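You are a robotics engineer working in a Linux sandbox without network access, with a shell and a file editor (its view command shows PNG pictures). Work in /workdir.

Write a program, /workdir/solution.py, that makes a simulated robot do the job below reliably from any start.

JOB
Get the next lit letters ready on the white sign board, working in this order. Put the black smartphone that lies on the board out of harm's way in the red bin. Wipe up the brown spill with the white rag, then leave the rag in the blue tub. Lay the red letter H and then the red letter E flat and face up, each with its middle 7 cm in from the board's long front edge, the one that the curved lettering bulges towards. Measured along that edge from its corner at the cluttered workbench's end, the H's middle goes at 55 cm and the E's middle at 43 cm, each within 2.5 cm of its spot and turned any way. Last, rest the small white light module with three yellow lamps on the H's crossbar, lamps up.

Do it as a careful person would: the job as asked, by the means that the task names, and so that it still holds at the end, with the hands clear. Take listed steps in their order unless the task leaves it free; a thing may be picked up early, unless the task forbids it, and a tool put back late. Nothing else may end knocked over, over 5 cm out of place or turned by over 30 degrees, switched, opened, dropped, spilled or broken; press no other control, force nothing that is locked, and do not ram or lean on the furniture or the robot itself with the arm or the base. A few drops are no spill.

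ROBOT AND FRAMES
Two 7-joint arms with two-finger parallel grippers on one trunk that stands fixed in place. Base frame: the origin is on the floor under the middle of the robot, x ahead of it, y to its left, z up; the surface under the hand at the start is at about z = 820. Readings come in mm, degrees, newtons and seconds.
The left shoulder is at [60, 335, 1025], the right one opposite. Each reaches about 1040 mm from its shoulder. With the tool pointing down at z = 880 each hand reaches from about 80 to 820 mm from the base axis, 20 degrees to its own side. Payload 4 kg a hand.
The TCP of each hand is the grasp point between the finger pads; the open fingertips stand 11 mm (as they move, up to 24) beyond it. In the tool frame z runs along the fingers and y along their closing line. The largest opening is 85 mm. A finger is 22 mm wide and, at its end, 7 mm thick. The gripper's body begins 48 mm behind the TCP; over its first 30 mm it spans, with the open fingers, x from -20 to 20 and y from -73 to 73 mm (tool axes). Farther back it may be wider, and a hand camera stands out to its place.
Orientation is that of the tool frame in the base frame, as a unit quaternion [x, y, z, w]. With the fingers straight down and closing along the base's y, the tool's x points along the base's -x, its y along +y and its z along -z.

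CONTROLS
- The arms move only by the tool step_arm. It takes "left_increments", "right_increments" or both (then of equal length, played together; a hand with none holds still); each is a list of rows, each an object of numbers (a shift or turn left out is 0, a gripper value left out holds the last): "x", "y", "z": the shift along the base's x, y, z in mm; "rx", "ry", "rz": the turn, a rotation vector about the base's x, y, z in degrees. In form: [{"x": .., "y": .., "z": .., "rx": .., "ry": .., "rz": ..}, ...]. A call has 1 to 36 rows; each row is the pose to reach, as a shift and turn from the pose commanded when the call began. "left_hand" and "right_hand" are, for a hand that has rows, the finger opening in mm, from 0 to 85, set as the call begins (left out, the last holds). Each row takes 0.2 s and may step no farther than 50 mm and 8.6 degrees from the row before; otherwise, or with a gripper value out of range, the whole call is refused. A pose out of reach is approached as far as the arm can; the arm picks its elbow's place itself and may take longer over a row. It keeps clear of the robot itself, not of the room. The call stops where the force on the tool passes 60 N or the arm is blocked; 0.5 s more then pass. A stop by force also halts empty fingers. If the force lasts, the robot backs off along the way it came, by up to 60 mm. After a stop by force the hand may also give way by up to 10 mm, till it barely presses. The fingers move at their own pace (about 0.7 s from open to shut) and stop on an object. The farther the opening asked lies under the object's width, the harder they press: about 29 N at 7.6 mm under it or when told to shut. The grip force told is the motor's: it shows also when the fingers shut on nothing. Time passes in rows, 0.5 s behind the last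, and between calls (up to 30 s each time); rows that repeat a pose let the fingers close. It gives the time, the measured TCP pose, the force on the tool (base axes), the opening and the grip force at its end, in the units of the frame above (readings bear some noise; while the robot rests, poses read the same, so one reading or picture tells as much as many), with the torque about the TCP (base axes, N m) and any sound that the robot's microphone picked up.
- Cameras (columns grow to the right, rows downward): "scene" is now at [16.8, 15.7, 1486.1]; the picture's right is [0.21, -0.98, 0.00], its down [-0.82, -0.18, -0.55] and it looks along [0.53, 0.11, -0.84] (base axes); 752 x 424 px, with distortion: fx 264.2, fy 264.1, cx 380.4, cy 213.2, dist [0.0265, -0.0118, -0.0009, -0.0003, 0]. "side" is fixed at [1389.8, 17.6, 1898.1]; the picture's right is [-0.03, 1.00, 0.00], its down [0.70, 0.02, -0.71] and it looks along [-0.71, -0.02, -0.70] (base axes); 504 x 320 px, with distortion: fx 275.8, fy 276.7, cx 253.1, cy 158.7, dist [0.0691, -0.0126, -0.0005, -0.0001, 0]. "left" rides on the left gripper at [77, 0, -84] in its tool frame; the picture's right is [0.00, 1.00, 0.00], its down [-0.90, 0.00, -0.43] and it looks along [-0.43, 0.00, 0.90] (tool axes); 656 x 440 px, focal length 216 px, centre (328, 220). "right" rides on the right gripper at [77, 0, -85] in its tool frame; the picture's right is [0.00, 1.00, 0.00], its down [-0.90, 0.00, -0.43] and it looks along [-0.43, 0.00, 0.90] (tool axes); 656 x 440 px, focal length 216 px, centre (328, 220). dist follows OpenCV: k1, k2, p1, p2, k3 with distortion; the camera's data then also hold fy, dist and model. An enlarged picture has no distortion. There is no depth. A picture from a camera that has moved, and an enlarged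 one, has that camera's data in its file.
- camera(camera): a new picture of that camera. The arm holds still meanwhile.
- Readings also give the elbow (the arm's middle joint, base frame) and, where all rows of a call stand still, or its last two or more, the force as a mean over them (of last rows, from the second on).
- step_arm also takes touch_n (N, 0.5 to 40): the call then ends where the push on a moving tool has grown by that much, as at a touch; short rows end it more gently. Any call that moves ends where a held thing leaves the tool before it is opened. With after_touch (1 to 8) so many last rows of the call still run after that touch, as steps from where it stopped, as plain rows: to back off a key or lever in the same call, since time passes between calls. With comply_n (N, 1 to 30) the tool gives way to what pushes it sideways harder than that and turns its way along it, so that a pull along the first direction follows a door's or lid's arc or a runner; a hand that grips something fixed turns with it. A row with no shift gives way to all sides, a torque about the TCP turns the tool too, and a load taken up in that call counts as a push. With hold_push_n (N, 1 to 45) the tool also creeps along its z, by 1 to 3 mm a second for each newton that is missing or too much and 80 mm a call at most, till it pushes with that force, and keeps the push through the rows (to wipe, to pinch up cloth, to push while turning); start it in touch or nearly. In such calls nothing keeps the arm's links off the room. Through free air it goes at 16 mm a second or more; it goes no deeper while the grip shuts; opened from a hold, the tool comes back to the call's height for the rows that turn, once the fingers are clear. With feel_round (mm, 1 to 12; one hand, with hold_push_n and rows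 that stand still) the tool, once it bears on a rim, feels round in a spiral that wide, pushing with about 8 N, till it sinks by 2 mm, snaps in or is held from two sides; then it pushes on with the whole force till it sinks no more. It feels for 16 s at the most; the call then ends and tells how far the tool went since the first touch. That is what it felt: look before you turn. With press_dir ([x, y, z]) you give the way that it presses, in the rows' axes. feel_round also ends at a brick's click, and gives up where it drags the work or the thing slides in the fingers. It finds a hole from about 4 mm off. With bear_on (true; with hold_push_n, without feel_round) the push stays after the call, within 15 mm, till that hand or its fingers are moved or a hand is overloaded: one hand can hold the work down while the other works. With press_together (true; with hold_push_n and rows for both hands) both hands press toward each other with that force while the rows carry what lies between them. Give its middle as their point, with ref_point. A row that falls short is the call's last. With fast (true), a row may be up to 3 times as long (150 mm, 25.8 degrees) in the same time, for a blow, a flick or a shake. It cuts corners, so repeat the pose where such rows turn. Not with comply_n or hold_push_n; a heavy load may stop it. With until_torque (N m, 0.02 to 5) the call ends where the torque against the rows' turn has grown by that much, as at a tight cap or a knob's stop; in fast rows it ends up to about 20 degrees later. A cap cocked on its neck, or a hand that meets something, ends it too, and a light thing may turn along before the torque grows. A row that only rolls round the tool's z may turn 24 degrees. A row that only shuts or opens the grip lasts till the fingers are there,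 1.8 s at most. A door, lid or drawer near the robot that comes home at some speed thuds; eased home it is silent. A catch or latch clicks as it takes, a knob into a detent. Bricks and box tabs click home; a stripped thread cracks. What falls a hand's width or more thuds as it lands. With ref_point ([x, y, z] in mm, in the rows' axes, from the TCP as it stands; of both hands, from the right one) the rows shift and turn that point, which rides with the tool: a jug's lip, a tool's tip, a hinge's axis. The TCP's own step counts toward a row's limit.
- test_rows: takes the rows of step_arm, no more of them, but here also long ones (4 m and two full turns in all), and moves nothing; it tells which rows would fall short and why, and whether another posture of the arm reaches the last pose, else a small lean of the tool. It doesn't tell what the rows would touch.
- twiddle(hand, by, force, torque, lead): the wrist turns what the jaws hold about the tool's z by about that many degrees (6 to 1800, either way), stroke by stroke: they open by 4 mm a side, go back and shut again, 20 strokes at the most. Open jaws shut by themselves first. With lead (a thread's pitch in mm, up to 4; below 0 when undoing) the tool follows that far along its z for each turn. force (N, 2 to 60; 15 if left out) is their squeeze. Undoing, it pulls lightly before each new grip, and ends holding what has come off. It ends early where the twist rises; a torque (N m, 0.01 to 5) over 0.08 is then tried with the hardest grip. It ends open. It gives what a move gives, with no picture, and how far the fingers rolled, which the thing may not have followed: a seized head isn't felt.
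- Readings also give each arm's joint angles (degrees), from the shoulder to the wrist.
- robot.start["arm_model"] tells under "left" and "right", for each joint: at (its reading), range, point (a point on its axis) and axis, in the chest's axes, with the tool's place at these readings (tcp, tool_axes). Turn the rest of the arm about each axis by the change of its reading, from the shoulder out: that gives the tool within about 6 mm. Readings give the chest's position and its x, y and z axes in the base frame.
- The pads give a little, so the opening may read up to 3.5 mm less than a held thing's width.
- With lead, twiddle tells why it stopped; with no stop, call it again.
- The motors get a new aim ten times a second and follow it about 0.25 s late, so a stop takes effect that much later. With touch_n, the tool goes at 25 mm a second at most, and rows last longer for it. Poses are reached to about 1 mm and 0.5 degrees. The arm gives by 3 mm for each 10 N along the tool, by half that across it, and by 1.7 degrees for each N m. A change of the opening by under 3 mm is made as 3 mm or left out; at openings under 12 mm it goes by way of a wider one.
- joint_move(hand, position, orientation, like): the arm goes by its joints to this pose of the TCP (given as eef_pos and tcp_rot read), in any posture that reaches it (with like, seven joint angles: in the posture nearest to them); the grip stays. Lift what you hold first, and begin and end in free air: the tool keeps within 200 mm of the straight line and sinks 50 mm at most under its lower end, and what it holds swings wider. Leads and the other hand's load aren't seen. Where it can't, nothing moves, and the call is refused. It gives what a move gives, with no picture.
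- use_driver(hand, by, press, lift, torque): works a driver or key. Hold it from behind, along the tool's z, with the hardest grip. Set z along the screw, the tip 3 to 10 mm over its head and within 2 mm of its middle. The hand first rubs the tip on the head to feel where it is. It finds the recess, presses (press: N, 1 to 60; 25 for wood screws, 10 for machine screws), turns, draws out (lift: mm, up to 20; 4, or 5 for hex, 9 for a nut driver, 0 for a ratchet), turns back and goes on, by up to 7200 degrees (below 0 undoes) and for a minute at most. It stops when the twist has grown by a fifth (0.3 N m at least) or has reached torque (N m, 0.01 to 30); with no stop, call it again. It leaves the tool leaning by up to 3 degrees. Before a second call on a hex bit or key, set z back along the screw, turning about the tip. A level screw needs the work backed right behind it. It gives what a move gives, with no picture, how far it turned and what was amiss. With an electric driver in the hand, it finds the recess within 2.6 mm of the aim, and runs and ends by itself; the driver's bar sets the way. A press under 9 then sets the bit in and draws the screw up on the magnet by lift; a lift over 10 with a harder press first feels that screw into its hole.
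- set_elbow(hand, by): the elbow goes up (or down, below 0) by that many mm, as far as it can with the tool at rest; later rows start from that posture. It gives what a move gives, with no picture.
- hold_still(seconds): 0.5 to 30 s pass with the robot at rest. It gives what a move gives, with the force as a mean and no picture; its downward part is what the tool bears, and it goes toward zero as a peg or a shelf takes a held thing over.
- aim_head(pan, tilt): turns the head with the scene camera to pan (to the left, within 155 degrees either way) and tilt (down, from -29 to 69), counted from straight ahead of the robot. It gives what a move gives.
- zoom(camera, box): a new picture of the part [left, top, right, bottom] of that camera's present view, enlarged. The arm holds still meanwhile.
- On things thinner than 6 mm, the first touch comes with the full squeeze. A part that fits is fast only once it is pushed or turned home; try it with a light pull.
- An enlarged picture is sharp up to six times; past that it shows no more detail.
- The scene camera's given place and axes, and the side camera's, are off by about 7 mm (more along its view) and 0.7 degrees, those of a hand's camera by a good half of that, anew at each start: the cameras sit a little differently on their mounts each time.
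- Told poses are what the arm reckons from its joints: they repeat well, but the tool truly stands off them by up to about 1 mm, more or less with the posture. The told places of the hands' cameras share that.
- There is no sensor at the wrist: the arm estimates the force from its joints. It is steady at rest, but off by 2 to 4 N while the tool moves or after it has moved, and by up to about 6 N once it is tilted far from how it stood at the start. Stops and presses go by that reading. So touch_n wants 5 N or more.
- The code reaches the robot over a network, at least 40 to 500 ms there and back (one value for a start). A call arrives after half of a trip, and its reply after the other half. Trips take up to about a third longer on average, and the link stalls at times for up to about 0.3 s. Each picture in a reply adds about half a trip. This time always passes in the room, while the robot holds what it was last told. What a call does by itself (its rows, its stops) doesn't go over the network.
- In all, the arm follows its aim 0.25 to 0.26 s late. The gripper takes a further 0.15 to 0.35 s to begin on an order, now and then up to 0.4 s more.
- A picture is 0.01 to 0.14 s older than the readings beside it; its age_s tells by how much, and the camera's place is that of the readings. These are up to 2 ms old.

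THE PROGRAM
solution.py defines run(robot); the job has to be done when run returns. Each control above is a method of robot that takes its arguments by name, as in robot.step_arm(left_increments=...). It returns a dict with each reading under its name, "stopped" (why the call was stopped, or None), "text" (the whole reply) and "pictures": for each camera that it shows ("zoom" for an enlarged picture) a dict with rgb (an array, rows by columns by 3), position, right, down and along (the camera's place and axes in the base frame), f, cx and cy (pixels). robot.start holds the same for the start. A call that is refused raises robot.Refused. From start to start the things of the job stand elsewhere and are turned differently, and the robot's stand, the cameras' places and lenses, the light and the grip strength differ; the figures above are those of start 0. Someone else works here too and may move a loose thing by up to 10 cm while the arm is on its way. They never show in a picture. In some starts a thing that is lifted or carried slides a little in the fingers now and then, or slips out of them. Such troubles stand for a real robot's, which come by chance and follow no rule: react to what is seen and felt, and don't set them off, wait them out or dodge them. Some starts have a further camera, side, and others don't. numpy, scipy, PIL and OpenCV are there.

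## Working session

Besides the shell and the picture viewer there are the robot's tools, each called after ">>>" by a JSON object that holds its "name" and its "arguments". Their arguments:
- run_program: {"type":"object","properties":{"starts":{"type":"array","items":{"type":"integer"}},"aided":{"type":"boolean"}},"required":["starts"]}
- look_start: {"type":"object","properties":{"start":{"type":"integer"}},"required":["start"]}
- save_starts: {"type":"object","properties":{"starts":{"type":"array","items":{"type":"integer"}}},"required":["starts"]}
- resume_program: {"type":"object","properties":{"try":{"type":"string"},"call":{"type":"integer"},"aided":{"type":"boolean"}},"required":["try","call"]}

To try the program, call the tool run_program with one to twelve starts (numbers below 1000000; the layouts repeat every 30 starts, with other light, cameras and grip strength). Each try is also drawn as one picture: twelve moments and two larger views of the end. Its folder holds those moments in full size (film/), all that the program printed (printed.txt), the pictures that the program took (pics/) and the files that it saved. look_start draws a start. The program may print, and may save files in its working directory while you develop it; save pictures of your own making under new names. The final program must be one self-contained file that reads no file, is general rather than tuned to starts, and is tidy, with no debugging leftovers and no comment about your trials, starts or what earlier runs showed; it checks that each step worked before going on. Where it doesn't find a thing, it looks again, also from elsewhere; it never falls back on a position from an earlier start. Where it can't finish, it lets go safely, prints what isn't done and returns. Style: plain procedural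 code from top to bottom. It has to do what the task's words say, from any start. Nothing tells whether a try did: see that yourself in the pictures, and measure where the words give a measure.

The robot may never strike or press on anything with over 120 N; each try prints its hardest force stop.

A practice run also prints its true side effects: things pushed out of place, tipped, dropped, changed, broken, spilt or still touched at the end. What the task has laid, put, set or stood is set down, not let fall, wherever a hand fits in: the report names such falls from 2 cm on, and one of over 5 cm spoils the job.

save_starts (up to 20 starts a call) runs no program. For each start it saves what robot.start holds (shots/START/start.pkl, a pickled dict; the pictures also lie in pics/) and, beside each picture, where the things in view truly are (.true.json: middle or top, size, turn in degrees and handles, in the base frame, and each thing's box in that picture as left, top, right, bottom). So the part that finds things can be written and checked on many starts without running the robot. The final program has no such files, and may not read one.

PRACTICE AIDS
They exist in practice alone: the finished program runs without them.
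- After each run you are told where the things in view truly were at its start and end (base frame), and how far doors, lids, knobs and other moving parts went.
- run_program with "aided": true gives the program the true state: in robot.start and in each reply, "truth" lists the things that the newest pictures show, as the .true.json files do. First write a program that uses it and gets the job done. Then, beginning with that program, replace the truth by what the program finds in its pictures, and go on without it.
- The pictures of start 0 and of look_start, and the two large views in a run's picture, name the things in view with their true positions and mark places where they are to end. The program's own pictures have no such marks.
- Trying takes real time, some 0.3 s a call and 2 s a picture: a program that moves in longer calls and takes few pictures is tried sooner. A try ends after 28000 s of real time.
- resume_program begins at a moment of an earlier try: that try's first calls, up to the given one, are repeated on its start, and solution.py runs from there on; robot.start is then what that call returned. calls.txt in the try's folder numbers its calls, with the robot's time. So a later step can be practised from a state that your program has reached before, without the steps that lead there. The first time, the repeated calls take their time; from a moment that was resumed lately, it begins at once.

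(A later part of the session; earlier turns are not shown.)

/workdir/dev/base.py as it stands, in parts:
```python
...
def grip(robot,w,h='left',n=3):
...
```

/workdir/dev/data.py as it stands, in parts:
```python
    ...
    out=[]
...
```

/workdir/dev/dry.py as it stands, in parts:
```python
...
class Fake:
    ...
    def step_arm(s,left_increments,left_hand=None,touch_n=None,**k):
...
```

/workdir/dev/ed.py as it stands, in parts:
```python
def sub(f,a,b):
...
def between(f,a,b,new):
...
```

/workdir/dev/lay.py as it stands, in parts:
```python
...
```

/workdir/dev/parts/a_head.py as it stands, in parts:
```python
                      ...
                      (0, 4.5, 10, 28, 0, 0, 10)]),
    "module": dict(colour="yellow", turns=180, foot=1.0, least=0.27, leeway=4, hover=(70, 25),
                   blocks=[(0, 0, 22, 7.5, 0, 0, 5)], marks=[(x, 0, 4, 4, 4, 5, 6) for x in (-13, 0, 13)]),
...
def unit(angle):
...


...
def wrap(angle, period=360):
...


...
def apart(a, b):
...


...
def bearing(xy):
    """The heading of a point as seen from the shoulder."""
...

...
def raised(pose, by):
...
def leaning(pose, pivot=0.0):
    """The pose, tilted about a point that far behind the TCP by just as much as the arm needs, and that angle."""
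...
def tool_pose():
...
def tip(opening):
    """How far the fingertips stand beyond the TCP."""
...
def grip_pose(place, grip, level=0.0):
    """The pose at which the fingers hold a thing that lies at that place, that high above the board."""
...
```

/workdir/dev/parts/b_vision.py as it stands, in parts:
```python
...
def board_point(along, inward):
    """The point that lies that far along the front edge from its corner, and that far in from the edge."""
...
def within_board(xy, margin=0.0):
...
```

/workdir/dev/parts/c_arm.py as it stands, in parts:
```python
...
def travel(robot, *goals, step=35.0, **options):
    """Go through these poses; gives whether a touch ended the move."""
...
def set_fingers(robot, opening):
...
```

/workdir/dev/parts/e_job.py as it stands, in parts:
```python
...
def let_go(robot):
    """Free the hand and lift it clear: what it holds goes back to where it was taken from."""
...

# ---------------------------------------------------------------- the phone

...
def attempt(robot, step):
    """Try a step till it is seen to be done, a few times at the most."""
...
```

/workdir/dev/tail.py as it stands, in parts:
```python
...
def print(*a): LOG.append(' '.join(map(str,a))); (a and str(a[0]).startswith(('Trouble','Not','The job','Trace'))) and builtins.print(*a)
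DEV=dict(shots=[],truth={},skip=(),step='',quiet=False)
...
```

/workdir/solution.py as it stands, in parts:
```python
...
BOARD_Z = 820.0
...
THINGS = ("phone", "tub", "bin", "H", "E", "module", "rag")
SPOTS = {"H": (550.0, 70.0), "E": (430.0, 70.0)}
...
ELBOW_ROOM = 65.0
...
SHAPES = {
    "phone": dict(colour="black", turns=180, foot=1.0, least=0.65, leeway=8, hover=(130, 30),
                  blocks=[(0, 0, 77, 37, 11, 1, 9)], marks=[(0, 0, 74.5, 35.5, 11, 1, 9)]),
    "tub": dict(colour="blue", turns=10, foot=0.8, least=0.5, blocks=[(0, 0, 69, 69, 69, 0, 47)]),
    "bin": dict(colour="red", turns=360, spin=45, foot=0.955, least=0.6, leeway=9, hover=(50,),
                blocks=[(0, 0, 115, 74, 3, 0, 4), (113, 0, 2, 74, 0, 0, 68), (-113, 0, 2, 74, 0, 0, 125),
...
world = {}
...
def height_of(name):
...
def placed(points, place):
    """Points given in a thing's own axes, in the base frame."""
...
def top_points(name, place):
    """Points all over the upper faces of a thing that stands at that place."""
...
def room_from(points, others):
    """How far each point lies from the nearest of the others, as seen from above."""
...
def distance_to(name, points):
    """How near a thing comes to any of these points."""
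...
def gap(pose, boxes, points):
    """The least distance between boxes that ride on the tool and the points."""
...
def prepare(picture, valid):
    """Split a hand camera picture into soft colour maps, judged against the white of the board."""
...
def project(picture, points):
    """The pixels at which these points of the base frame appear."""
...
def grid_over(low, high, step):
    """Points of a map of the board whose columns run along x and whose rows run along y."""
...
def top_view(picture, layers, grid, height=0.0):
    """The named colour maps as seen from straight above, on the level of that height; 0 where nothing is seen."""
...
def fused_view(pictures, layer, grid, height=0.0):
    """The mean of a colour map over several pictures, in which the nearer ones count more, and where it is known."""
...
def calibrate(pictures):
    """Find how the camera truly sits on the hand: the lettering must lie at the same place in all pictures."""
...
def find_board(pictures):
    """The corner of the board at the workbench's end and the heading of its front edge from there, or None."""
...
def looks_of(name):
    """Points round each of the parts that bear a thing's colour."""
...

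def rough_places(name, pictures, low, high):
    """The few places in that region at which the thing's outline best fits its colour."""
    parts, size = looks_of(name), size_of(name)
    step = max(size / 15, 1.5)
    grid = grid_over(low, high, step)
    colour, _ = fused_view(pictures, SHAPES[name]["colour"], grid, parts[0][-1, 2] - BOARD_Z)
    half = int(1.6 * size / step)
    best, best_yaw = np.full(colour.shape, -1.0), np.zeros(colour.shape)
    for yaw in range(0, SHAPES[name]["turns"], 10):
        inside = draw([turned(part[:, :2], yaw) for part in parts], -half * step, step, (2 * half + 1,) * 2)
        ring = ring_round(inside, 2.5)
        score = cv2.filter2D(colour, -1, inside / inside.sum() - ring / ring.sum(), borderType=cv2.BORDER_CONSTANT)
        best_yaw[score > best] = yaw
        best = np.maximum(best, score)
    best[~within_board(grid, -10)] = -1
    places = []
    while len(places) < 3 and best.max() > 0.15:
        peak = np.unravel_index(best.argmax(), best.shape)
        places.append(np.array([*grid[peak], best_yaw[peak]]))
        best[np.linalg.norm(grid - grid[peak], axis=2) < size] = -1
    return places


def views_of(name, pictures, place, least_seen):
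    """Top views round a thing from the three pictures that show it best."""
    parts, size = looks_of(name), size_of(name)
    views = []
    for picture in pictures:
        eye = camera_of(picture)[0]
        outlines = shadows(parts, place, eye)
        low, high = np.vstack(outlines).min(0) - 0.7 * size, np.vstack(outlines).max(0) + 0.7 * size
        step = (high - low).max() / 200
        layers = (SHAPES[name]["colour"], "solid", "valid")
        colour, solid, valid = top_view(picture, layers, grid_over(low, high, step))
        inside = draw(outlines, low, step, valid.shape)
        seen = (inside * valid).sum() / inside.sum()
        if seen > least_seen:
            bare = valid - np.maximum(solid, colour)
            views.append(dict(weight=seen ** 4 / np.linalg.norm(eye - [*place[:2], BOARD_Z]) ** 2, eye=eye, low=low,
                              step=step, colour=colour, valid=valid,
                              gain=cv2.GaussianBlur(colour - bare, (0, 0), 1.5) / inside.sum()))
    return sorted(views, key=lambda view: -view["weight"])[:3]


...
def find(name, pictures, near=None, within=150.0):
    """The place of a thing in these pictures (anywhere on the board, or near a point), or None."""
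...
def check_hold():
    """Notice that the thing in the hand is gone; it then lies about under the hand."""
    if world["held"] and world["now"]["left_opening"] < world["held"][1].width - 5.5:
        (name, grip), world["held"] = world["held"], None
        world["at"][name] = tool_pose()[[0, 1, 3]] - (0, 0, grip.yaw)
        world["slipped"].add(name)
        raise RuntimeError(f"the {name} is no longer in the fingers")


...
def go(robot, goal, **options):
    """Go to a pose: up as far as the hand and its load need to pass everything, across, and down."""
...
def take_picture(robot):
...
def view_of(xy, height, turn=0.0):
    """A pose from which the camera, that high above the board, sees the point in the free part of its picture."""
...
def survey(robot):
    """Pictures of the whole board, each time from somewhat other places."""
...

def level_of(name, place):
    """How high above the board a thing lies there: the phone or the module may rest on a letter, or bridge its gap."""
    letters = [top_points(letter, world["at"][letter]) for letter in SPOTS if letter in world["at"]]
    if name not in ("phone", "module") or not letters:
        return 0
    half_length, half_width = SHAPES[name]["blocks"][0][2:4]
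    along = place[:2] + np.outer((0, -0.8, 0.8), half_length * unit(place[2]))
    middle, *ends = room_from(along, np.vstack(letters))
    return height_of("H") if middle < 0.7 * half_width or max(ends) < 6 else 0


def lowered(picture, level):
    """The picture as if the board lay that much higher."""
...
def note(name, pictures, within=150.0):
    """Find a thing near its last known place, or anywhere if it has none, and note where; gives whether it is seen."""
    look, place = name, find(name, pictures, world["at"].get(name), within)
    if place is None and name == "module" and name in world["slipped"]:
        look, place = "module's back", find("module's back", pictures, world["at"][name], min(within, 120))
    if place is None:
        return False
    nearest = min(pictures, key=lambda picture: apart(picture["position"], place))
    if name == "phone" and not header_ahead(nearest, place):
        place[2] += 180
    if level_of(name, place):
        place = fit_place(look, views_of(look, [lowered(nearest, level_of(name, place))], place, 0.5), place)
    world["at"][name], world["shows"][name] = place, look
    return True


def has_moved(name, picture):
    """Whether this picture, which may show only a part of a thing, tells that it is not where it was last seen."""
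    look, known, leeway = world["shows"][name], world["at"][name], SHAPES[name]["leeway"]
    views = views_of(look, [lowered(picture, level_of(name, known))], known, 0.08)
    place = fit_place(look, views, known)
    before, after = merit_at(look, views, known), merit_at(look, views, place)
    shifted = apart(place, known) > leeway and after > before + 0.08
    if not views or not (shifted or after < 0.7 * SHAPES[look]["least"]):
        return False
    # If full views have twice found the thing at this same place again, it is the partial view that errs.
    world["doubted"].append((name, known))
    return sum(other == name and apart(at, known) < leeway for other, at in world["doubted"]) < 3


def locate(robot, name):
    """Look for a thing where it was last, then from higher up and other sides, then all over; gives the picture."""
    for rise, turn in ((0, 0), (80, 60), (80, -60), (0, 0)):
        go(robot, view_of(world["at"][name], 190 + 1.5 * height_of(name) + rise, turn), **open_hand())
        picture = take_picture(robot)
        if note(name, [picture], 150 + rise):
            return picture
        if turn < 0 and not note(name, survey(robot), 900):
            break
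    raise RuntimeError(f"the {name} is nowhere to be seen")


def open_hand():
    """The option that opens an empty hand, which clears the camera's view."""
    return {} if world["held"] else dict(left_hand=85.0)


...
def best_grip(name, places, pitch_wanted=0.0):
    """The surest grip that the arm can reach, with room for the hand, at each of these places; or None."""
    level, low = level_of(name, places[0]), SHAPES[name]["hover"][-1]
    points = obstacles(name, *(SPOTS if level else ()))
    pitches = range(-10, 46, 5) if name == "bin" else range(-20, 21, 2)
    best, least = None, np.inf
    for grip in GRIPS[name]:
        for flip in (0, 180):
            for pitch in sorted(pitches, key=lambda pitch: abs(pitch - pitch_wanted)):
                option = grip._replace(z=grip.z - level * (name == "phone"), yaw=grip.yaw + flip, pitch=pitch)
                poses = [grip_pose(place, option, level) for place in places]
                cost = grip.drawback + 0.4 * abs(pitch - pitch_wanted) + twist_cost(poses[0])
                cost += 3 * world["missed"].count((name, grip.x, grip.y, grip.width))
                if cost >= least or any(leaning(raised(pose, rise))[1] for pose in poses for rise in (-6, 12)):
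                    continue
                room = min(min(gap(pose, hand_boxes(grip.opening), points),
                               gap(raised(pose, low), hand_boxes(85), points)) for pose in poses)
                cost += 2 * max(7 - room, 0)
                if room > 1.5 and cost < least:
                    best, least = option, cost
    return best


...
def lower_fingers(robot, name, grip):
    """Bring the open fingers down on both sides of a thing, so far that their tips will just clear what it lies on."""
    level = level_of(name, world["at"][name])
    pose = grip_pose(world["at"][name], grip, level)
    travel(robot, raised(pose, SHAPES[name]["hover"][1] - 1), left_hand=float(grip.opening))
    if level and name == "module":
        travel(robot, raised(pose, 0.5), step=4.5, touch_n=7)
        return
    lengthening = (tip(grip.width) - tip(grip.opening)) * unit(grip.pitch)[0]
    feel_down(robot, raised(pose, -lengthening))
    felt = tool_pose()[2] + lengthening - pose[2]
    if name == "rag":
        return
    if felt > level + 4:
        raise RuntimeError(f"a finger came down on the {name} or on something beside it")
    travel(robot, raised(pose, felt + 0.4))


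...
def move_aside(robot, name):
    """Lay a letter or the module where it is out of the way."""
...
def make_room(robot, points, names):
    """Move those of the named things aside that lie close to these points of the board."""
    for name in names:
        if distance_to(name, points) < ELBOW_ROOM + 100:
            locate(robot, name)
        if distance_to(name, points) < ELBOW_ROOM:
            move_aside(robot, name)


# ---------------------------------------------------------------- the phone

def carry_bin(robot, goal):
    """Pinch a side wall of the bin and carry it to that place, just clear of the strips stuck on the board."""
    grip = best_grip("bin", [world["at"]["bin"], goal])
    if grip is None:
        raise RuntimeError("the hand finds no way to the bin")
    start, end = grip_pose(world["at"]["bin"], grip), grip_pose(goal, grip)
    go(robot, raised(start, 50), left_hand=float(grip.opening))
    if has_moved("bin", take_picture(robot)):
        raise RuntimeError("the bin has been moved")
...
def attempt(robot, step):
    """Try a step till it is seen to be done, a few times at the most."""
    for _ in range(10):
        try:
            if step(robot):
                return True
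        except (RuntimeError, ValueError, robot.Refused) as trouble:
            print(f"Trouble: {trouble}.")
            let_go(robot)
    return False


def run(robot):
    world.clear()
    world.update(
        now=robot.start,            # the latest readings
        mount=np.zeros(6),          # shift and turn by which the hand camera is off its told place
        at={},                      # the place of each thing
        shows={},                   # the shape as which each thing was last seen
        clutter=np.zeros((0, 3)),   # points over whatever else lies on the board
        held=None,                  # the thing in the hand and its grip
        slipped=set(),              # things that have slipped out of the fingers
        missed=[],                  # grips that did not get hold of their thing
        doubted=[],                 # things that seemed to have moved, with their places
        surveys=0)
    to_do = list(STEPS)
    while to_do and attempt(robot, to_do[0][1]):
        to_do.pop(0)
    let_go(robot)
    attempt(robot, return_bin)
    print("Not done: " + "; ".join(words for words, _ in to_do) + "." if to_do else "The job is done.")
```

```bash
cd /workdir/runs/041_start543; grep -n "left the tool\|hold_still" calls.txt | cut -c1-200 | head; sed -n 125,160p calls.txt | cut -c1-170; ls pics | grep png | tr '\n' ' '; cd ../../dev; cat ed.py tail.py mkresume.py show.py build.py; cat hook2.py hook4.py
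```

```text
127:127 321.8 s hold_still
125 315.3 s step_arm
126 319.9 s step_arm
127 321.8 s hold_still
128 323.4 s step_arm
129 326.5 s step_arm
130 328.6 s step_arm
131 329.0 s camera
132 330.6 s step_arm
133 331.0 s camera
134 334.7 s step_arm
135 335.1 s camera
136 339.6 s step_arm
137 339.9 s camera
138 345.5 s step_arm
139 345.8 s camera
140 348.2 s step_arm
141 348.6 s camera
142 352.5 s step_arm
143 352.8 s camera
144 355.4 s step_arm
145 355.8 s camera
146 359.1 s step_arm
147 359.5 s camera
148 363.8 s step_arm
149 364.2 s camera
150 369.4 s step_arm
151 369.8 s camera
152 372.8 s step_arm
153 373.8 s step_arm
154 379.4 s step_arm
155 379.7 s camera
156 381.1 s step_arm
157 381.5 s camera
158 385.4 s step_arm
159 385.8 s camera
160 390.5 s step_arm
000_left.png 000_right.png 000_scene.png 000_side.png 006_left.png 008_left.png 011_left.png 013_left.png 016_left.png 018_left.png 021_left.png 024_left.png 027_left.png 029_left.png 032_left.png 037_left.png 046_left.png 049_left.png 052_left.png 054_left.png 059_left.png 068_left.png 070_left.png 075_left.png 079_left.png 089_left.png 092_left.png 094_left.png 096_left.png 099_left.png 105_left.png 114_left.png 124_left.png 133_left.png 135_left.png 142_left.png 144_left.png 146_left.png 149_left.png 151_left.png 155_left.png 163_left.png 165_left.png 167_left.png 170_left.png 172_left.png 174_left.png 176_left.png 178_left.png 181_left.png 183_left.png 185_left.png 190_left.png 192_left.png 194_left.png 196_left.png 199_left.png 202_left.png 204_left.png 206_left.png 208_left.png 210_left.png 213_left.png 217_left.png 219_left.png 221_left.png 223_left.png 226_left.png 228_left.png 230_left.png 232_left.png 234_left.png 236_left.png 238_left.png 243_left.png 245_left.png 247_left.png 249_left.png 253_left.png 255_left.png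 257_left.png 259_left.png 261_left.png 263_left.png 265_left.png 270_left.png 272_left.png 274_left.png 276_left.png 278_left.png 280_left.png 283_left.png 285_left.png 287_left.png 289_left.png 291_left.png 295_left.png 298_left.png 300_left.png 302_left.png 305_left.png 307_left.png 309_left.png 311_left.png 314_left.png 316_left.png 318_left.png 322_left.png 324_left.png 326_left.png 328_left.png 331_left.png 333_left.png 335_left.png 337_left.png 339_left.png 341_left.png 343_left.png 348_left.png 350_left.png 352_left.png 354_left.png 357_left.png 359_left.png 361_left.png 363_left.png 365_left.png 368_left.png 370_left.png 374_left.png 376_left.png 378_left.png 380_left.png 382_left.png 384_left.png 387_left.png 389_left.png 391_left.png 393_left.png 395_left.png def sub(f,a,b):
    f='/workdir/dev/parts/'+f
    s=open(f).read(); assert s.count(a)==1,(f,a,s.count(a)); open(f,'w').write(s.replace(a,b))
def between(f,a,b,new):
    f='/workdir/dev/parts/'+f
    s=open(f).read(); i=s.index(a); j=s.index(b,i) if b else len(s); open(f,'w').write(s[:i]+new+s[j:])
A,V,C,P,E='a_head.py','b_vision.py','c_arm.py','d_plan.py','e_job.py'
# ---- development tail
import pickle, time, traceback
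TN={'phone':('black smartphone',90,180),'tub':('blue plastic tub',0,1),'bin':('parts bin',-90,360),'H':('red letter h',90,180),'E':('red letter e',90,360),'module':('light module',0,180),'rag':('white rag',0,1)}
import builtins
LOG=[]
def print(*a): LOG.append(' '.join(map(str,a))); (a and str(a[0]).startswith(('Trouble','Not','The job','Trace'))) and builtins.print(*a)
DEV=dict(shots=[],truth={},skip=(),step='',quiet=False)
_run,_note,_attempt=run,note,attempt
def take_picture(robot):
    r=robot.camera(camera="left"); picture=r["pictures"]["left"]
    for t in r.get("truth") or []: DEV['truth'][t['name']]=t
    DEV['shots'].append(dict(picture,pose=tool_pose(),opening=world["now"]["left_opening"],boxes=present_boxes(),truth=r.get("truth"),tag=DEV['step'],held=world['held'] and world['held'][0],mount=world['mount'].copy(),at=dict(world['at'])))
    return prepare(picture, unhidden(picture, tool_pose(), present_boxes()[:-2]))
def note(name,pictures,*a,**k):
    old=world['at'].get(name); ok=_note(name,pictures,*a,**k); e=''
    if ok and TN[name][0] in DEV['truth']:
        t=DEV['truth'][TN[name][0]]; pl=world['at'][name]; d=pl[:2]-t['centre'][:2]
        e='err %.1f %.1f %.1f'%(d[0],d[1],wrap(pl[2]-t.get('yaw',0)-TN[name][1],TN[name][2]))
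    print('  #%d'%(len(DEV['shots'])-1),world['shows'].get(name,name),np.round(world['at'][name]).astype(int) if ok else 'UNSEEN','moved %.0f'%apart(old,world['at'][name]) if ok and old is not None else '',[m for m in world['merits'] if not isinstance(m,list)],e)
    return ok
def attempt(robot,step):
    words=[w for w,s in STEPS if s is step]; words=words[0] if words else getattr(step,'__name__','?')
    if any(k in words for k in DEV['skip']): return True
    DEV['step']=words; print('==',words,'t=%.0f'%world['now']['clock'])
    return _attempt(robot,step)
def run(robot):
    DEV['shots'].clear(); DEV['truth'].clear(); DEV['step']='survey'
    try:
        _run(robot)
        if DEV.get('look',True) and world.get('spill') is not None:
            DEV['step']='last'; go(robot,view_of(world['spill'].mean(0),330)); take_picture(robot)
    except Exception: print(traceback.format_exc())
    finish()
def finish():
    pickle.dump(dict(shots=DEV['shots'],world={k:v for k,v in world.items() if k in('at','mount','board','spill','clutter')}),open('dev.pkl','wb'))
    print('end t=%.0f'%world['now']['clock']); open('log.txt','w').write('\n'.join(LOG)+'\n'); LOG.clear()
import sys,pickle,glob,numpy as np
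# mkresume.py run shot body : a dev program that restores the world as it was at that picture
D=pickle.load(open(glob.glob('/workdir/runs/'+sys.argv[1]+'/dev.pkl')[0],'rb')); w=D['world']; at=D['shots'][int(sys.argv[2])]['at']
r=lambda a:'np.array(%s)'%np.round(a,2).tolist()
print("def run(robot):\n    world.update(now=robot.start,mount=%s,board=%s,spill=%s,clutter=%s,held=None,missed=[],felt=0.0,surveys=1,at={%s})"%(r(w['mount']),r(w['board']),r(w['spill']),r(w['clutter'][::7]),','.join('%r:%s'%(k,r(v)) for k,v in at.items())))
print("    try:\n"+'\n'.join('        '+l for l in sys.argv[3].split('\n'))+"\n    except Exception: print(traceback.format_exc())\n    finish()")
from tv import *
def load(run):
    return pickle.load(open(glob.glob('/workdir/runs/'+run+'/dev.pkl')[0],'rb'))
def pic(D,i):
    p=D['shots'][i]; world['mount']=D['world']['mount']; return prep(p)
if __name__=='__main__':
    ims=[];L=[]
    for a in sys.argv[1:]:
        run,idx=a.split(':'); D=load(run)
        for i in idx.split(','):
            q=pic(D,int(i)); im=q['rgb'].copy(); e=cv2.morphologyEx(q['valid'],cv2.MORPH_GRADIENT,np.ones((2,2)))>0; im[e]=(0,255,0); ims.append(im[:340]); L.append(run[-3:]+' #'+i)
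    sheet(ims,2 if len(ims)<=4 else 3,'m1.png',w=None if len(ims)<=4 else 480,labels=L)
import sys,glob
src=''.join(open(f).read() for f in sorted(glob.glob('/workdir/dev/parts/[a-e]_*.py')))
if len(sys.argv)>1 and sys.argv[1]=='dev':
    src+='\n'+open('/workdir/dev/tail.py').read()+'\n'+'\n'.join(sys.argv[2:])+'\n'
else:
    src=''.join(l for l in src.splitlines(True) if '#DEV' not in l)
open('/workdir/solution.py','w').write(src)
print(len(src.splitlines()),'lines')
DEV['skip']=('wipe','rag'); DEV['look']=False
_set_down=set_down
def set_down(robot,place,level=0.0):
    name,grip=world['held']; mode=int(world['board'][0]+world['board'][1]+robot.start['left_eef_pos'][0]*10+robot.start['left_eef_pos'][1]*10)%4
    if level and name not in DEV['done']:
        DEV['done'].append(name); builtins.print(name,'mode',mode)
        if name=='phone':
            pose=raised(leaning(grip_pose(place,grip,level),-tip(grip.width))[0],17); start=raised(tool_pose(),27); travel(robot,start)
            way=way_between(start,pose,5); travel(robot,min(way,key=lambda p:abs(apart(p,pose)-(85,100,70,95)[mode])))
            robot.step_arm(left_increments=[{}],left_hand=85.); world['now']=robot.step_arm(left_increments=[dict(z=20)]); set_fingers(robot,0); travel(robot,raised(tool_pose(),3))
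        else:
            place=place+(*turned([(25,25),(14,0),(30,0),(0,36)][mode],world['at']['H'][2]),0)
            pose=raised(leaning(grip_pose(place,grip,level),-tip(grip.width))[0],17); travel(robot,pose)
            robot.step_arm(left_increments=[{}],left_hand=30.); set_fingers(robot,0); travel(robot,raised(tool_pose(),3))
    _set_down(robot,place,level)
_r2=run
def run(robot): DEV['done']=[]; _r2(robot)
# turn the module face down with the rolling move itself, then let the program recover
DEV['skip']=('wipe','rag','bin','phone'); DEV['look']=False
def flip_first(robot):
    if DEV['done']: return True
    DEV['done'].append(1); locate(robot,'module'); world['slipped'].add('module'); turn_module_over(robot); locate(robot,'module')
    builtins.print('after the first roll it shows:',world['shows']['module']); return True
STEPS.insert(len(STEPS)-1,('flip',flip_first))
_r2=run
def run(robot): DEV['done']=[]; _r2(robot)
```

View /workdir/dev/m2.png

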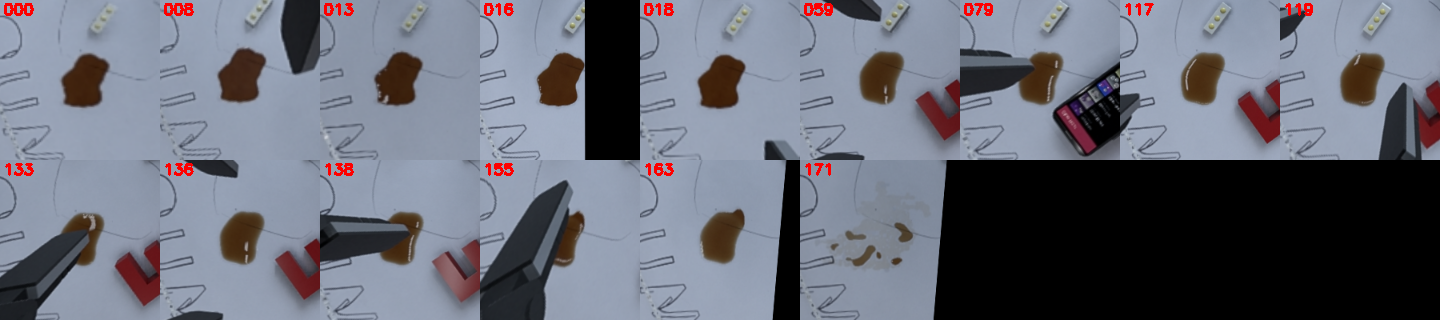

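```bash
cd /workdir/runs/041_start543/pics; python3 -c "
import cv2,numpy as np
ims=[cv2.imread(f'{i:03d}_left.png')[:330,130:530] for i in (149,163,165,167,170,190)]
cv2.imwrite('/workdir/dev/m1.png',np.vstack([np.hstack(ims[:3]),np.hstack(ims[3:])]))"; sed -n 112,127p ../calls.txt | tr '\n' ';'; cd /workdir/dev; grep -n "#DEV" parts/*.py | cut -c1-150; cat tv.py | head -40; wc -l dry.py; cat short.py
```

```text
112 290.0 s camera;113 295.5 s step_arm;114 295.9 s camera;115 299.4 s step_arm;116 299.7 s camera;117 304.4 s step_arm;118 304.7 s camera;119 306.5 s step_arm;120 306.8 s camera;121 308.1 s step_arm;122 310.8 s step_arm;123 312.7 s step_arm;124 313.0 s camera;125 315.3 s step_arm;126 319.9 s step_arm;127 321.8 s hold_still;parts/b_vision.py:131:        world["dbg"] = (views, matches, result)  #DEV
parts/b_vision.py:306:    world["merits"] = []  #DEV
parts/b_vision.py:312:        world["merits"] = sorted(world["merits"] + [round(float(merit), 2)])[::-1]  #DEV
parts/c_arm.py:28:            print("  false stop")  #DEV
parts/c_arm.py:189:    print("  moved?", look, np.round(place - known, 1), round(before, 2), round(after, 2))  #DEV
parts/c_arm.py:220:    print("calibrated", calibrated, np.round(world["mount"], 1), world["board"])  #DEV
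parts/e_job.py:40:    print(name, tuple(grip), "level", round(felt, 1))  #DEV
parts/e_job.py:59:    print("  opening", world["now"]["left_opening"])  #DEV
parts/e_job.py:77:    print(name, "set down", round(tool_pose()[2] - pose[2], 1), np.round(pose))  #DEV
parts/e_job.py:121:    print("bin", grip, np.round(start), np.round(goal))  #DEV
parts/e_job.py:128:    print("  opening", world["now"]["left_opening"])  #DEV
parts/e_job.py:146:    print("  floor covered", round((valid - red).mean(), 2))  #DEV
parts/e_job.py:157:        print("  narrowed", world["now"]["left_opening"])  #DEV
parts/e_job.py:210:    print("in bin", np.round(tool_pose() - way[-1], 1), np.round(way[-1]))  #DEV
parts/e_job.py:270:        print("  left", [4 * int((tint > t).sum()) for t in (0.01, 0.02, 0.03, 0.06)], round(float(limit), 3), len(world["stain"]) 
parts/e_job.py:282:    print("  tub covered", round((light > 0.4).mean(), 2))  #DEV
parts/e_job.py:296:    print("in tub", np.round(tool_pose() - pose, 1))  #DEV
parts/e_job.py:333:        print("  opening", world["now"]["left_opening"])  #DEV
import sys,time
from data import *
from lay import TN
exec(open('/workdir/dev/parts/a_head.py').read()+open('/workdir/dev/parts/b_vision.py').read())
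def err(name,pl,th):
    if pl is None: return 'NONE'
    t=th[TN[name][0]]; d=pl[:2]-t['centre'][:2]
    return '%5.1f %5.1f %5.1f'%(d[0],d[1],wrap(pl[2]-t.get('yaw',0)-TN[name][1],TN[name][2]))
def prep(p):
    world.setdefault('mount',np.zeros(6))
    boxes=p['boxes'] if 'boxes' in p else hand_boxes(p['opening'])
    return prepare(p,unhidden(p,p['pose'],boxes[:-2]))
if __name__=='__main__':
  S=sets(); names=sys.argv[1].split(',')
  for n in S:
    world['mount']=np.zeros(6)
    P=[prep(p) for p in get(S[n])]
    th={t['name']:t for p in P[:6] for t in p['truth']}
    t=time.time(); ok=calibrate(P[:6]); t1=time.time()-t
    b=world['board']=find_board(P[:6])
    if 'board' in names: print(n,ok,np.round(world['mount'],2),'%.1fs'%t1,'board',np.round(b-[*th['sign board']['top'][:2],0],1))
    for name in names:
        if name=='board': continue
        t=time.time(); pl=find(name,P[:6]); t1=time.time()-t; m=world['merits']
        q=[p for p in P if p['tag']==TN[name][0]][0]; th2={**th,**{t['name']:t for t in q['truth']}}
        t=time.time(); pl2=find(name,[q],near=np.array(th[TN[name][0]]['centre'],float)); t2=time.time()-t
        print(n,name,err(name,pl,th),m[:2],'| hover',err(name,pl2,th2),world['merits'][:2])
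62 dry.py
import sys,glob,re
for d in sorted(glob.glob('/workdir/runs/%s_*'%sys.argv[1])):
    L=open(d+'/log.txt').read().splitlines()
    print('==',d[-12:],L[-1])
    for l in L:
        if re.match(r'(phone|module|H|E|rag|bin) (\(|set)|Trouble|Not|Trace|in bin',l): print('   ',l[:110])
```

View /workdir/dev/m1.png

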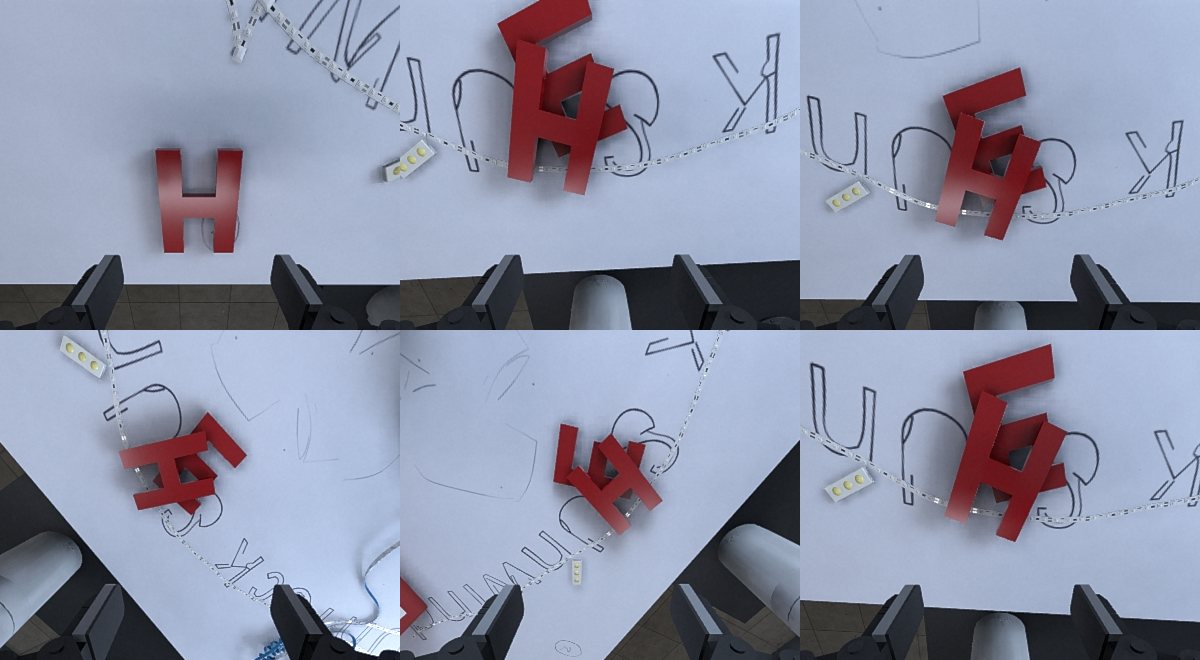

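```bash
cd /workdir/dev; cp -r parts parts_v6; cp ../solution.py final_v6.py; cat > fix7.py <<'EOF'
from ed import *
# vision: the other letter's red is neutral
sub(V,'''def rough_places(name, pictures, low, high):''','''def with_other_letter(picture, name):
    """The picture with a map of where it should show the other letter, whose red tells nothing about this letter."""
    other = np.zeros(picture["valid"].shape, np.uint8)
    for letter in SPOTS.keys() & world["at"].keys() - {name} if name in SPOTS else ():
        for part in looks_of(letter):
            corners = project(picture, placed(part, world["at"][letter]))
            cv2.fillConvexPoly(other, cv2.convexHull(np.round(corners).astype(np.int32)), 1)
    return dict(picture, other=cv2.dilate(other, np.ones((5, 5))).astype(np.float32))


def rough_places(name, pictures, low, high):''')
sub(V,'''    colour, _ = fused_view(pictures, SHAPES[name]["colour"], grid, parts[0][-1, 2] - BOARD_Z)
''','''    colour, other = [fused_view(pictures, layer, grid, parts[0][-1, 2] - BOARD_Z)[0]
                     for layer in (SHAPES[name]["colour"], "other")]
    colour *= 1 - other / 2
''')
sub(V,'''        layers = (SHAPES[name]["colour"], "solid", "valid")
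        colour, solid, valid = top_view(picture, layers, grid_over(low, high, step))
''','''        layers = (SHAPES[name]["colour"], "solid", "valid", "other")
        colour, solid, valid, other = top_view(picture, layers, grid_over(low, high, step))
''')
sub(V,'''            bare = valid - np.maximum(solid, colour)
''','''            colour, solid, valid = [layer * (1 - other) for layer in (colour, solid, valid)]
            bare = valid - np.maximum(solid, colour)
''')
sub(C,'''        world["slipped"].add(name)
''','''        world["slipped"].add(name)
        world["fallen"] = name if name in SPOTS else None
''')
between(C,'def level_of(name, place):','    half_length, half_width =','''def overlap(name, place):
    """The points at which a letter that has fallen to that place lies over the other letter."""
    other, = SPOTS.keys() - {name}
    points = top_points(name, place)[:, :2]
    return points[room_from(points, top_points(other, world["at"][other])) < 3]


def level_of(name, place):
    """How high above the board a thing lies there: it may rest on a letter, or bridge its gap."""
    if name == world["fallen"] and len(overlap(name, place)):
        support = cv2.convexHull(overlap(name, place).astype(np.float32))
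        return height_of("H") if cv2.pointPolygonTest(support, place[:2].tolist(), True) > -15 else 0
    letters = [top_points(letter, world["at"][letter]) for letter in SPOTS if letter in world["at"]]
    if name not in ("phone", "module") or not letters:
        return 0
''')
sub(C,'''    look, place = name, find(name, pictures, world["at"].get(name), within)
''','''    pictures = [with_other_letter(picture, name) for picture in pictures]
    look, place = name, find(name, pictures, world["at"].get(name), within)
    if place is None and name == world["fallen"]:
        place = find(name, [lowered(picture, height_of(name)) for picture in pictures], world["at"][name], within)
''')
sub(C,'''views_of(look, [lowered(picture, level_of(name, known))], known, 0.08)''','''views_of(look, [lowered(with_other_letter(picture, name), level_of(name, known))], known, 0.08)''')
between(C,'def locate(robot, name):','def open_hand():','''def look_for(robot, name):
    """Look for a thing where it was last, then from higher up and other sides, then all over.

    Gives a picture that shows it, or None.
    """
    for rise, turn in ((0, 0), (80, 60), (80, -60), (0, 0)):
        go(robot, view_of(world["at"][name], 190 + 1.5 * height_of(name) + rise, turn), **open_hand())
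        picture = take_picture(robot)
        if note(name, [picture], 150 + rise):
            return picture
        if turn < 0 and not note(name, survey(robot), 900):
            break
    return None


def locate(robot, name):
    """Look for a thing without which the step cannot go on; gives the picture."""
    picture = look_for(robot, name)
    if picture is None:
        raise RuntimeError(f"the {name} is nowhere to be seen")
    return picture


''')
sub(P,'''                cost += 3 * world["missed"].count((name, grip.x, grip.y, grip.width))
''','''                cost += 3 * world["missed"].count((name, grip.x, grip.y, grip.width))
                cost += 8 * (name in SPOTS and level > 0 and grip.width > 20)
''')
sub(P,'''    """The surest grip that the arm can reach, with room for the hand, at each of these places; or None."""
''','''    """The surest grip that the arm can reach, with room for the hand, at each of these places; or None.

    A letter that rests on the other one may lie aslant, so it is better taken by one bar than across its width.
    """
''')
sub(E,'''    if level and name == "module":''','''    if level and name != "phone":''')
sub(E,'''        if distance_to(name, points) < ELBOW_ROOM + 100:
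            locate(robot, name)
        if distance_to(name, points) < ELBOW_ROOM:
            move_aside(robot, name)
''','''        if distance_to(name, points) < ELBOW_ROOM + 100:
            look_for(robot, name)
        if distance_to(name, points) < ELBOW_ROOM:
            move_aside(robot, name)


def part_letters(robot):
    """Look for a letter that has slipped out of the fingers, and take it off the other one if it lies on that."""
    while world["fallen"]:
        name = world["fallen"]
        locate(robot, name)
        if not len(overlap(name, world["at"][name])):
            world["fallen"] = None
        else:
            move_aside(robot, name)
''')
sub(E,'''        try:
            if step(robot):''','''        try:
            part_letters(robot)
            if step(robot):''')
sub(E,'''        slipped=set(),              # things that have slipped out of the fingers
''','''        slipped=set(),              # things that have slipped out of the fingers
        fallen=None,                # a letter that has just slipped and may lie on the other one
''')
EOF
python3 fix7.py; cat > t7.py <<'EOF'
import sys,glob,json,pickle,numpy as np,cv2
exec(''.join(open(f).read() for f in sorted(glob.glob('parts/[a-e]_*.py'))))
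def load(f):
    p=json.load(open(f)); p={k:np.array(v,float) if isinstance(v,list) else v for k,v in p.items()}
    p['rgb']=cv2.imread(f[:-5]+'.png')[...,::-1]; v=np.ones((440,656),np.float32); v[245:]=0; return prepare(p,v)
d='/workdir/runs/041_start543/pics/'
world.update(mount=np.zeros(6),at={},shows={},slipped={'H'},fallen=None,doubted=[])
sur=[load(d+'%03d_left.json'%i) for i in (6,8,11,13,16,18,21)]
print(calibrate(sur),world['mount']); world['board']=find_board(sur)
for n in THINGS: print(n,note(n,sur),world['at'].get(n),world['merits'])
for i in (163,165,167,170,190):
  for off in ((0,0),(3,-2)):
    world['at'].update(E=np.array([371+off[0],336+off[1],18.]),H=np.array([320,310,170.])); world['fallen']='H'
    p=load(d+'%03d_left.json'%i); ok=note('H',[p]); m=world['merits']
    print(i,ok,world['at']['H'].round(1),m,'level',level_of('H',world['at']['H']),len(overlap('H',world['at']['H'])),'| E',note('E',[p]),world['at']['E'].round(1),world['merits'])
EOF
python3 t7.py
```

```text
True [-0.09853473  1.9970086  -3.709794    0.17560945  0.20495331 -0.01226985]
phone True [700.97406177 440.64866463 123.59375   ] [0.95, 0.61, 0.4]
tub True [669.17900378 241.82616587   0.        ] [0.97, 0.97, 0.19]
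bin True [627.99479167 727.39322917 232.1875    ] [0.97, 0.97, 0.97]
H True [ 2.78958333e+02  6.72083333e+02 -3.12500000e-01] [0.85, 0.12, 0.0]
E True [223.38541667 431.25       361.875     ] [0.88, 0.31, 0.0]
module True [318.67672687 490.85345374 118.75      ] [0.63, 0.21, 0.21]
rag True [503.14813593 251.53251434   0.        ] [0.64, 0.27, 0.1]
163 True [338.2 352.3 162.8] [0.94, 0.94, 0.32] level 10 102 | E True [370.5 339.9 378.4] [0.89, 0.88, 0.54]
163 True [338.2 352.5 162.8] [0.92, 0.92, 0.32] level 10 93 | E True [370.5 339.9 378.4] [0.88, 0.88, 0.53]
165 True [338.5 352.3 162.8] [0.87, 0.34, 0.29] level 10 105 | E True [370.5 339.9  18.4] [0.89, 0.89, 0.41]
165 True [338.5 352.3 162.8] [0.85, 0.34, 0.33] level 10 91 | E True [370.4 339.6  18.4] [0.89, 0.89, 0.89]
167 True [337.8 352.6 162.8] [0.95, 0.95, 0.31] level 10 100 | E True [370.  339.9  18.4] [0.91, 0.51, 0.28]
167 True [337.8 352.8 163.4] [0.93, 0.93, 0.3] level 10 97 | E True [369.9 339.9  18.4] [0.91, 0.52, 0.28]
170 True [338.8 352.3 162.8] [0.95, 0.95, 0.31] level 10 103 | E True [370.3 339.5 378.4] [0.9, 0.9, 0.53]
170 True [338.8 352.3 163.1] [0.94, 0.93, 0.28] level 10 96 | E True [370.4 339.6  18.4] [0.9, 0.9, 0.54]
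190 True [338.5 352.6 163.1] [0.93, 0.93, 0.25] level 10 101 | E True [370.5 340.1  18.4] [0.9, 0.9, 0.0]
190 True [338.5 352.6 163.1] [0.9, 0.9, 0.32] level 10 97 | E True [370.5 340.2 378.4] [0.9, 0.9, 0.0]
```

```bash
cd /workdir/dev; cat > st.py <<'EOF'
import glob,re,numpy as np
sur=[];close=[];false=[];fs=[]
for f in glob.glob('/workdir/runs/0[23]*/log.txt'):
    for l in open(f):
        m=re.match(r'  #(\d+) module (\[.*?\]|UNSEEN) .*?\[([\d., ]*)\]',l)
        if m and m.group(3):
            v=[float(x) for x in m.group(3).split(',')]
            if m.group(2)=='UNSEEN': print(f[14:26],l.strip()); continue
            (sur if int(m.group(1))<=6 else close).append((v[0],f[14:26]))
            o=[x for x in v[1:] if x<v[0]-0.1]
            if o: (fs if int(m.group(1))<=6 else false).append(max(o))
print('survey',len(sur),sorted(sur)[:8]); print('close',len(close),sorted(close)[:8]); print('false close',sorted(false)[-12:]); print('false survey',sorted(fs)[-8:])
EOF
python3 st.py; cat dry.py | head -70
```

```text
026_start400 #6 module UNSEEN  [0.12, 0.09, 0.0]
032_start504 #99 module UNSEEN  [0.22, 0.0, 0.0]
022_start381 #36 module UNSEEN  [0.0, 0.0]
022_start381 #37 module UNSEEN  [0.0]
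020_start370 #6 module UNSEEN  [0.09]
029_start400 #6 module UNSEEN  [0.2, 0.09]
036_start500 #81 module UNSEEN  [0.14]
036_start500 #93 module UNSEEN  [0.14]
036_start500 #105 module UNSEEN  [0.15]
036_start500 #117 module UNSEEN  [0.13]
036_start500 #141 module UNSEEN  [0.13]
036_start509 #60 module UNSEEN  [0.17]
036_start509 #84 module UNSEEN  [0.22]
036_start509 #108 module UNSEEN  [0.2]
036_start509 #132 module UNSEEN  [0.2]
036_start509 #156 module UNSEEN  [0.21]
039_start520 #6 module UNSEEN  [0.26, 0.12]
survey 83 [(0.43, '028_start400'), (0.48, '027_start400'), (0.49, '039_start512'), (0.56, '030_start506'), (0.56, '036_start506'), (0.56, '038_start506'), (0.57, '030_start503'), (0.57, '031_start503')]
close 416 [(0.29, '032_start504'), (0.34, '032_start504'), (0.48, '022_start381'), (0.5, '032_start504'), (0.51, '032_start504'), (0.52, '032_start504'), (0.53, '032_start504'), (0.54, '032_start504')]
false close [0.56, 0.56, 0.56, 0.57, 0.57, 0.57, 0.57, 0.57, 0.57, 0.57, 0.57, 0.58]
false survey [0.24, 0.24, 0.24, 0.25, 0.26, 0.33, 0.4, 0.48]
import sys,time,pickle,glob,builtins,traceback
from lay import *
exec(''.join(l for f in sorted(glob.glob('/workdir/dev/parts/[a-e]_*.py')) for l in open(f) if '#DEV' not in l))
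M=pickle.load(open('maps.pkl','rb')); M={n%30:v for n,v in M.items()}
class Fake:
    class Refused(Exception): pass
    def __init__(s): s.pose=np.array(SURVEY[-1],float); s.op=85.; s.hi={}; s.log=[]; s.n=0
    def reply(s,stopped=None): return dict(left_eef_pos=s.pose[:3].copy(),left_tcp_rot=attitude(s.pose).as_quat(),left_opening=s.op,stopped=stopped,text='',clock=0)
    def step_arm(s,left_increments,left_hand=None,touch_n=None,**k):
        base=s.pose; s.n+=1
        if left_hand is not None: s.op=left_hand if left_hand>0 else s.want
        for r in left_increments:
            g=lambda ks:np.array([r.get(c,0) for c in ks],float)
            new=pose_of(base[:3]+g('xyz'),Rotation.from_rotvec(g(('rx','ry','rz')),degrees=True)*attitude(base))
            assert np.linalg.norm(new[:3]-s.pose[:3])<=50 and np.degrees((attitude(new)*attitude(s.pose).inv()).magnitude())<=8.6,'long row'
            s.pose=new
            if world['held']:
                nm,gr=world['held']; h=s.pose[2]-tip(gr.width)-BOARD_Z-gr.z
                s.log[-1][1]=max(s.log[-1][1],h)
        return s.reply()
def feel_down(robot,*goals): travel(robot,*goals,step=20)
take_picture=lambda robot:None
note=lambda name,*a:True
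has_moved=lambda *a:False
_pick=pick_up; _come=come_over; _carry=carry_bin
def come_over(robot,name,p):
    g=_come(robot,name,p); robot.want=g.width; robot.log.append([name+('*' if g.z<0 else ''),0]); return g
def carry_bin(robot,goal): robot.want=4; _carry(robot,goal)
def phone_in_bin(robot): locate(robot,'bin'); return apart(world['at']['phone'],world['at']['bin'])<60
def rag_in_tub(robot): locate(robot,'tub'); return apart(world['at']['rag'],world['at']['tub'])<30
def stains(robot,grid): go(robot,view_of(world['spill'].mean(0),330)); return np.zeros(grid.shape[:2],np.float32)
def one(n,seed=None):
    th=truth(n); c=np.array(th['sign board']['top'][:2]); robot=Fake()
    pouch=grid_over(c+(221,60),c+(411,260),4.).reshape(-1,2); sp=grid_over(c+(-145,140),c+(-93,196),4.).reshape(-1,2)
    world.clear(); world.update(now=robot.reply(),at=places(th),held=None,missed=[],doubted=[],slipped=set(),shows={n:n for n in THINGS},surveys=1,board=np.array([*(c+(-410,-610)),90]),clutter=np.c_[pouch,np.full(len(pouch),835)],spill=M[n]['spill'] if n in M else sp)
    tag=''; when=-1
    if seed is not None:
        rng=np.random.default_rng(seed*100+n); k=rng.choice(['phone','phone','H','E','module','rag','tub','bin']); when=rng.integers(2,{'phone':5,'bin':5,'rag':7,'tub':8}.get(k,10))
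    for i,(words,step) in enumerate(STEPS):
        if i<2: continue
        if i==when:
            home=world['at'][k]
            for _ in range(200):
                p=home+(*(rng.uniform(30,100)*unit(rng.uniform(0,360))),rng.uniform(-10,10)); tp=top_points(k,p)
                if room_from(tp,np.vstack([obstacles(k)[:,:2],world['spill']])).min()>10 and within_board(tp[:,:2],0).all(): world['at'][k]=p; break
            tag='%s@%d r%d'%(k,i,apart(p,SHOULDER))
        err=None
        for _ in range(4):
            try:
                if step(robot): break
                err='False'
            except RuntimeError as e: err=str(e); let_go(robot)
        else: return n,tag,'FAIL %s: %s'%(words,err),robot
    return n,tag,'',robot
def job(a):
    try: n,tag,res,r=one(*a); return '%s %s %s | %s'%(a,tag,res,' '.join('%s:%d'%tuple(l) for l in r.log))
    except Exception: return '%s CRASH %s'%(a,traceback.format_exc()[-400:])
if __name__=='__main__':
    from multiprocessing import Pool
    seeds=[None] if len(sys.argv)<2 else range(int(sys.argv[1]),int(sys.argv[2]))
    with Pool() as p:
        for l in p.imap(job,[(n,s) for s in seeds for n in range(30)]): print(l)
```

```bash
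cd /workdir/dev; cat > fix8.py <<'EOF'
from ed import *
between(E,'    while world["fallen"]:','# ---------------------------------------------------------------- the phone','''    name = world["fallen"]
    if name:
        locate(robot, name)
        if len(overlap(name, world["at"][name])):
            move_aside(robot, name)
        world["fallen"] = None


''')
sub(E,'''    let_go(robot)
    attempt(robot, return_bin)
''','''    let_go(robot)
    world["fallen"] = None
    attempt(robot, return_bin)
''')
sub(A,'least=0.27, leeway=4','least=0.33, leeway=4')
EOF
python3 fix8.py; sed -i 's/slipped=set(),/slipped=set(),fallen=None,/' dry.py; python3 dry.py | grep -c -v "FAIL\|CRASH"
cat > hook5.py <<'EOF'
# drop each letter once onto the other one
DEV['skip']=('wipe','rag','bin','phone'); DEV['look']=False
_set_down=set_down
def set_down(robot,place,level=0.0):
    name,grip=world['held']
    if name in SPOTS and name not in DEV['done'] and apart(place,board_point(*SPOTS[name]))<5:
        DEV['done'].append(name); rng=DEV['rng']; other=world['at']['E' if name=='H' else 'H']
        for _ in range(100):
            off=rng.uniform(5,70); xy=other[:2]+off*unit(rng.uniform(0,360))
            if within_board(xy,55): break
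        at=np.array([*xy,bearing(xy)+rng.uniform(-60,60)-grip.yaw]); builtins.print('drop',name,'off',round(off),'turn',round(wrap(at[2]-other[2])))
        go(robot,raised(leaning(grip_pose(at,grip,0),-tip(grip.width))[0],27))
        robot.step_arm(left_increments=[{}],left_hand=float(min(85,grip.width+12))); world['now']=robot.step_arm(left_increments=[dict(z=20)]); set_fingers(robot,0); travel(robot,raised(tool_pose(),3))
    _set_down(robot,place,level)
_r2=run
def run(robot): DEV['done']=[]; DEV['rng']=np.random.default_rng(int(robot.start['pictures']['left']['rgb'].sum())); _r2(robot)
EOF
python3 build.py dev "$(cat hook5.py)"
```

```text
0
1501 lines
```

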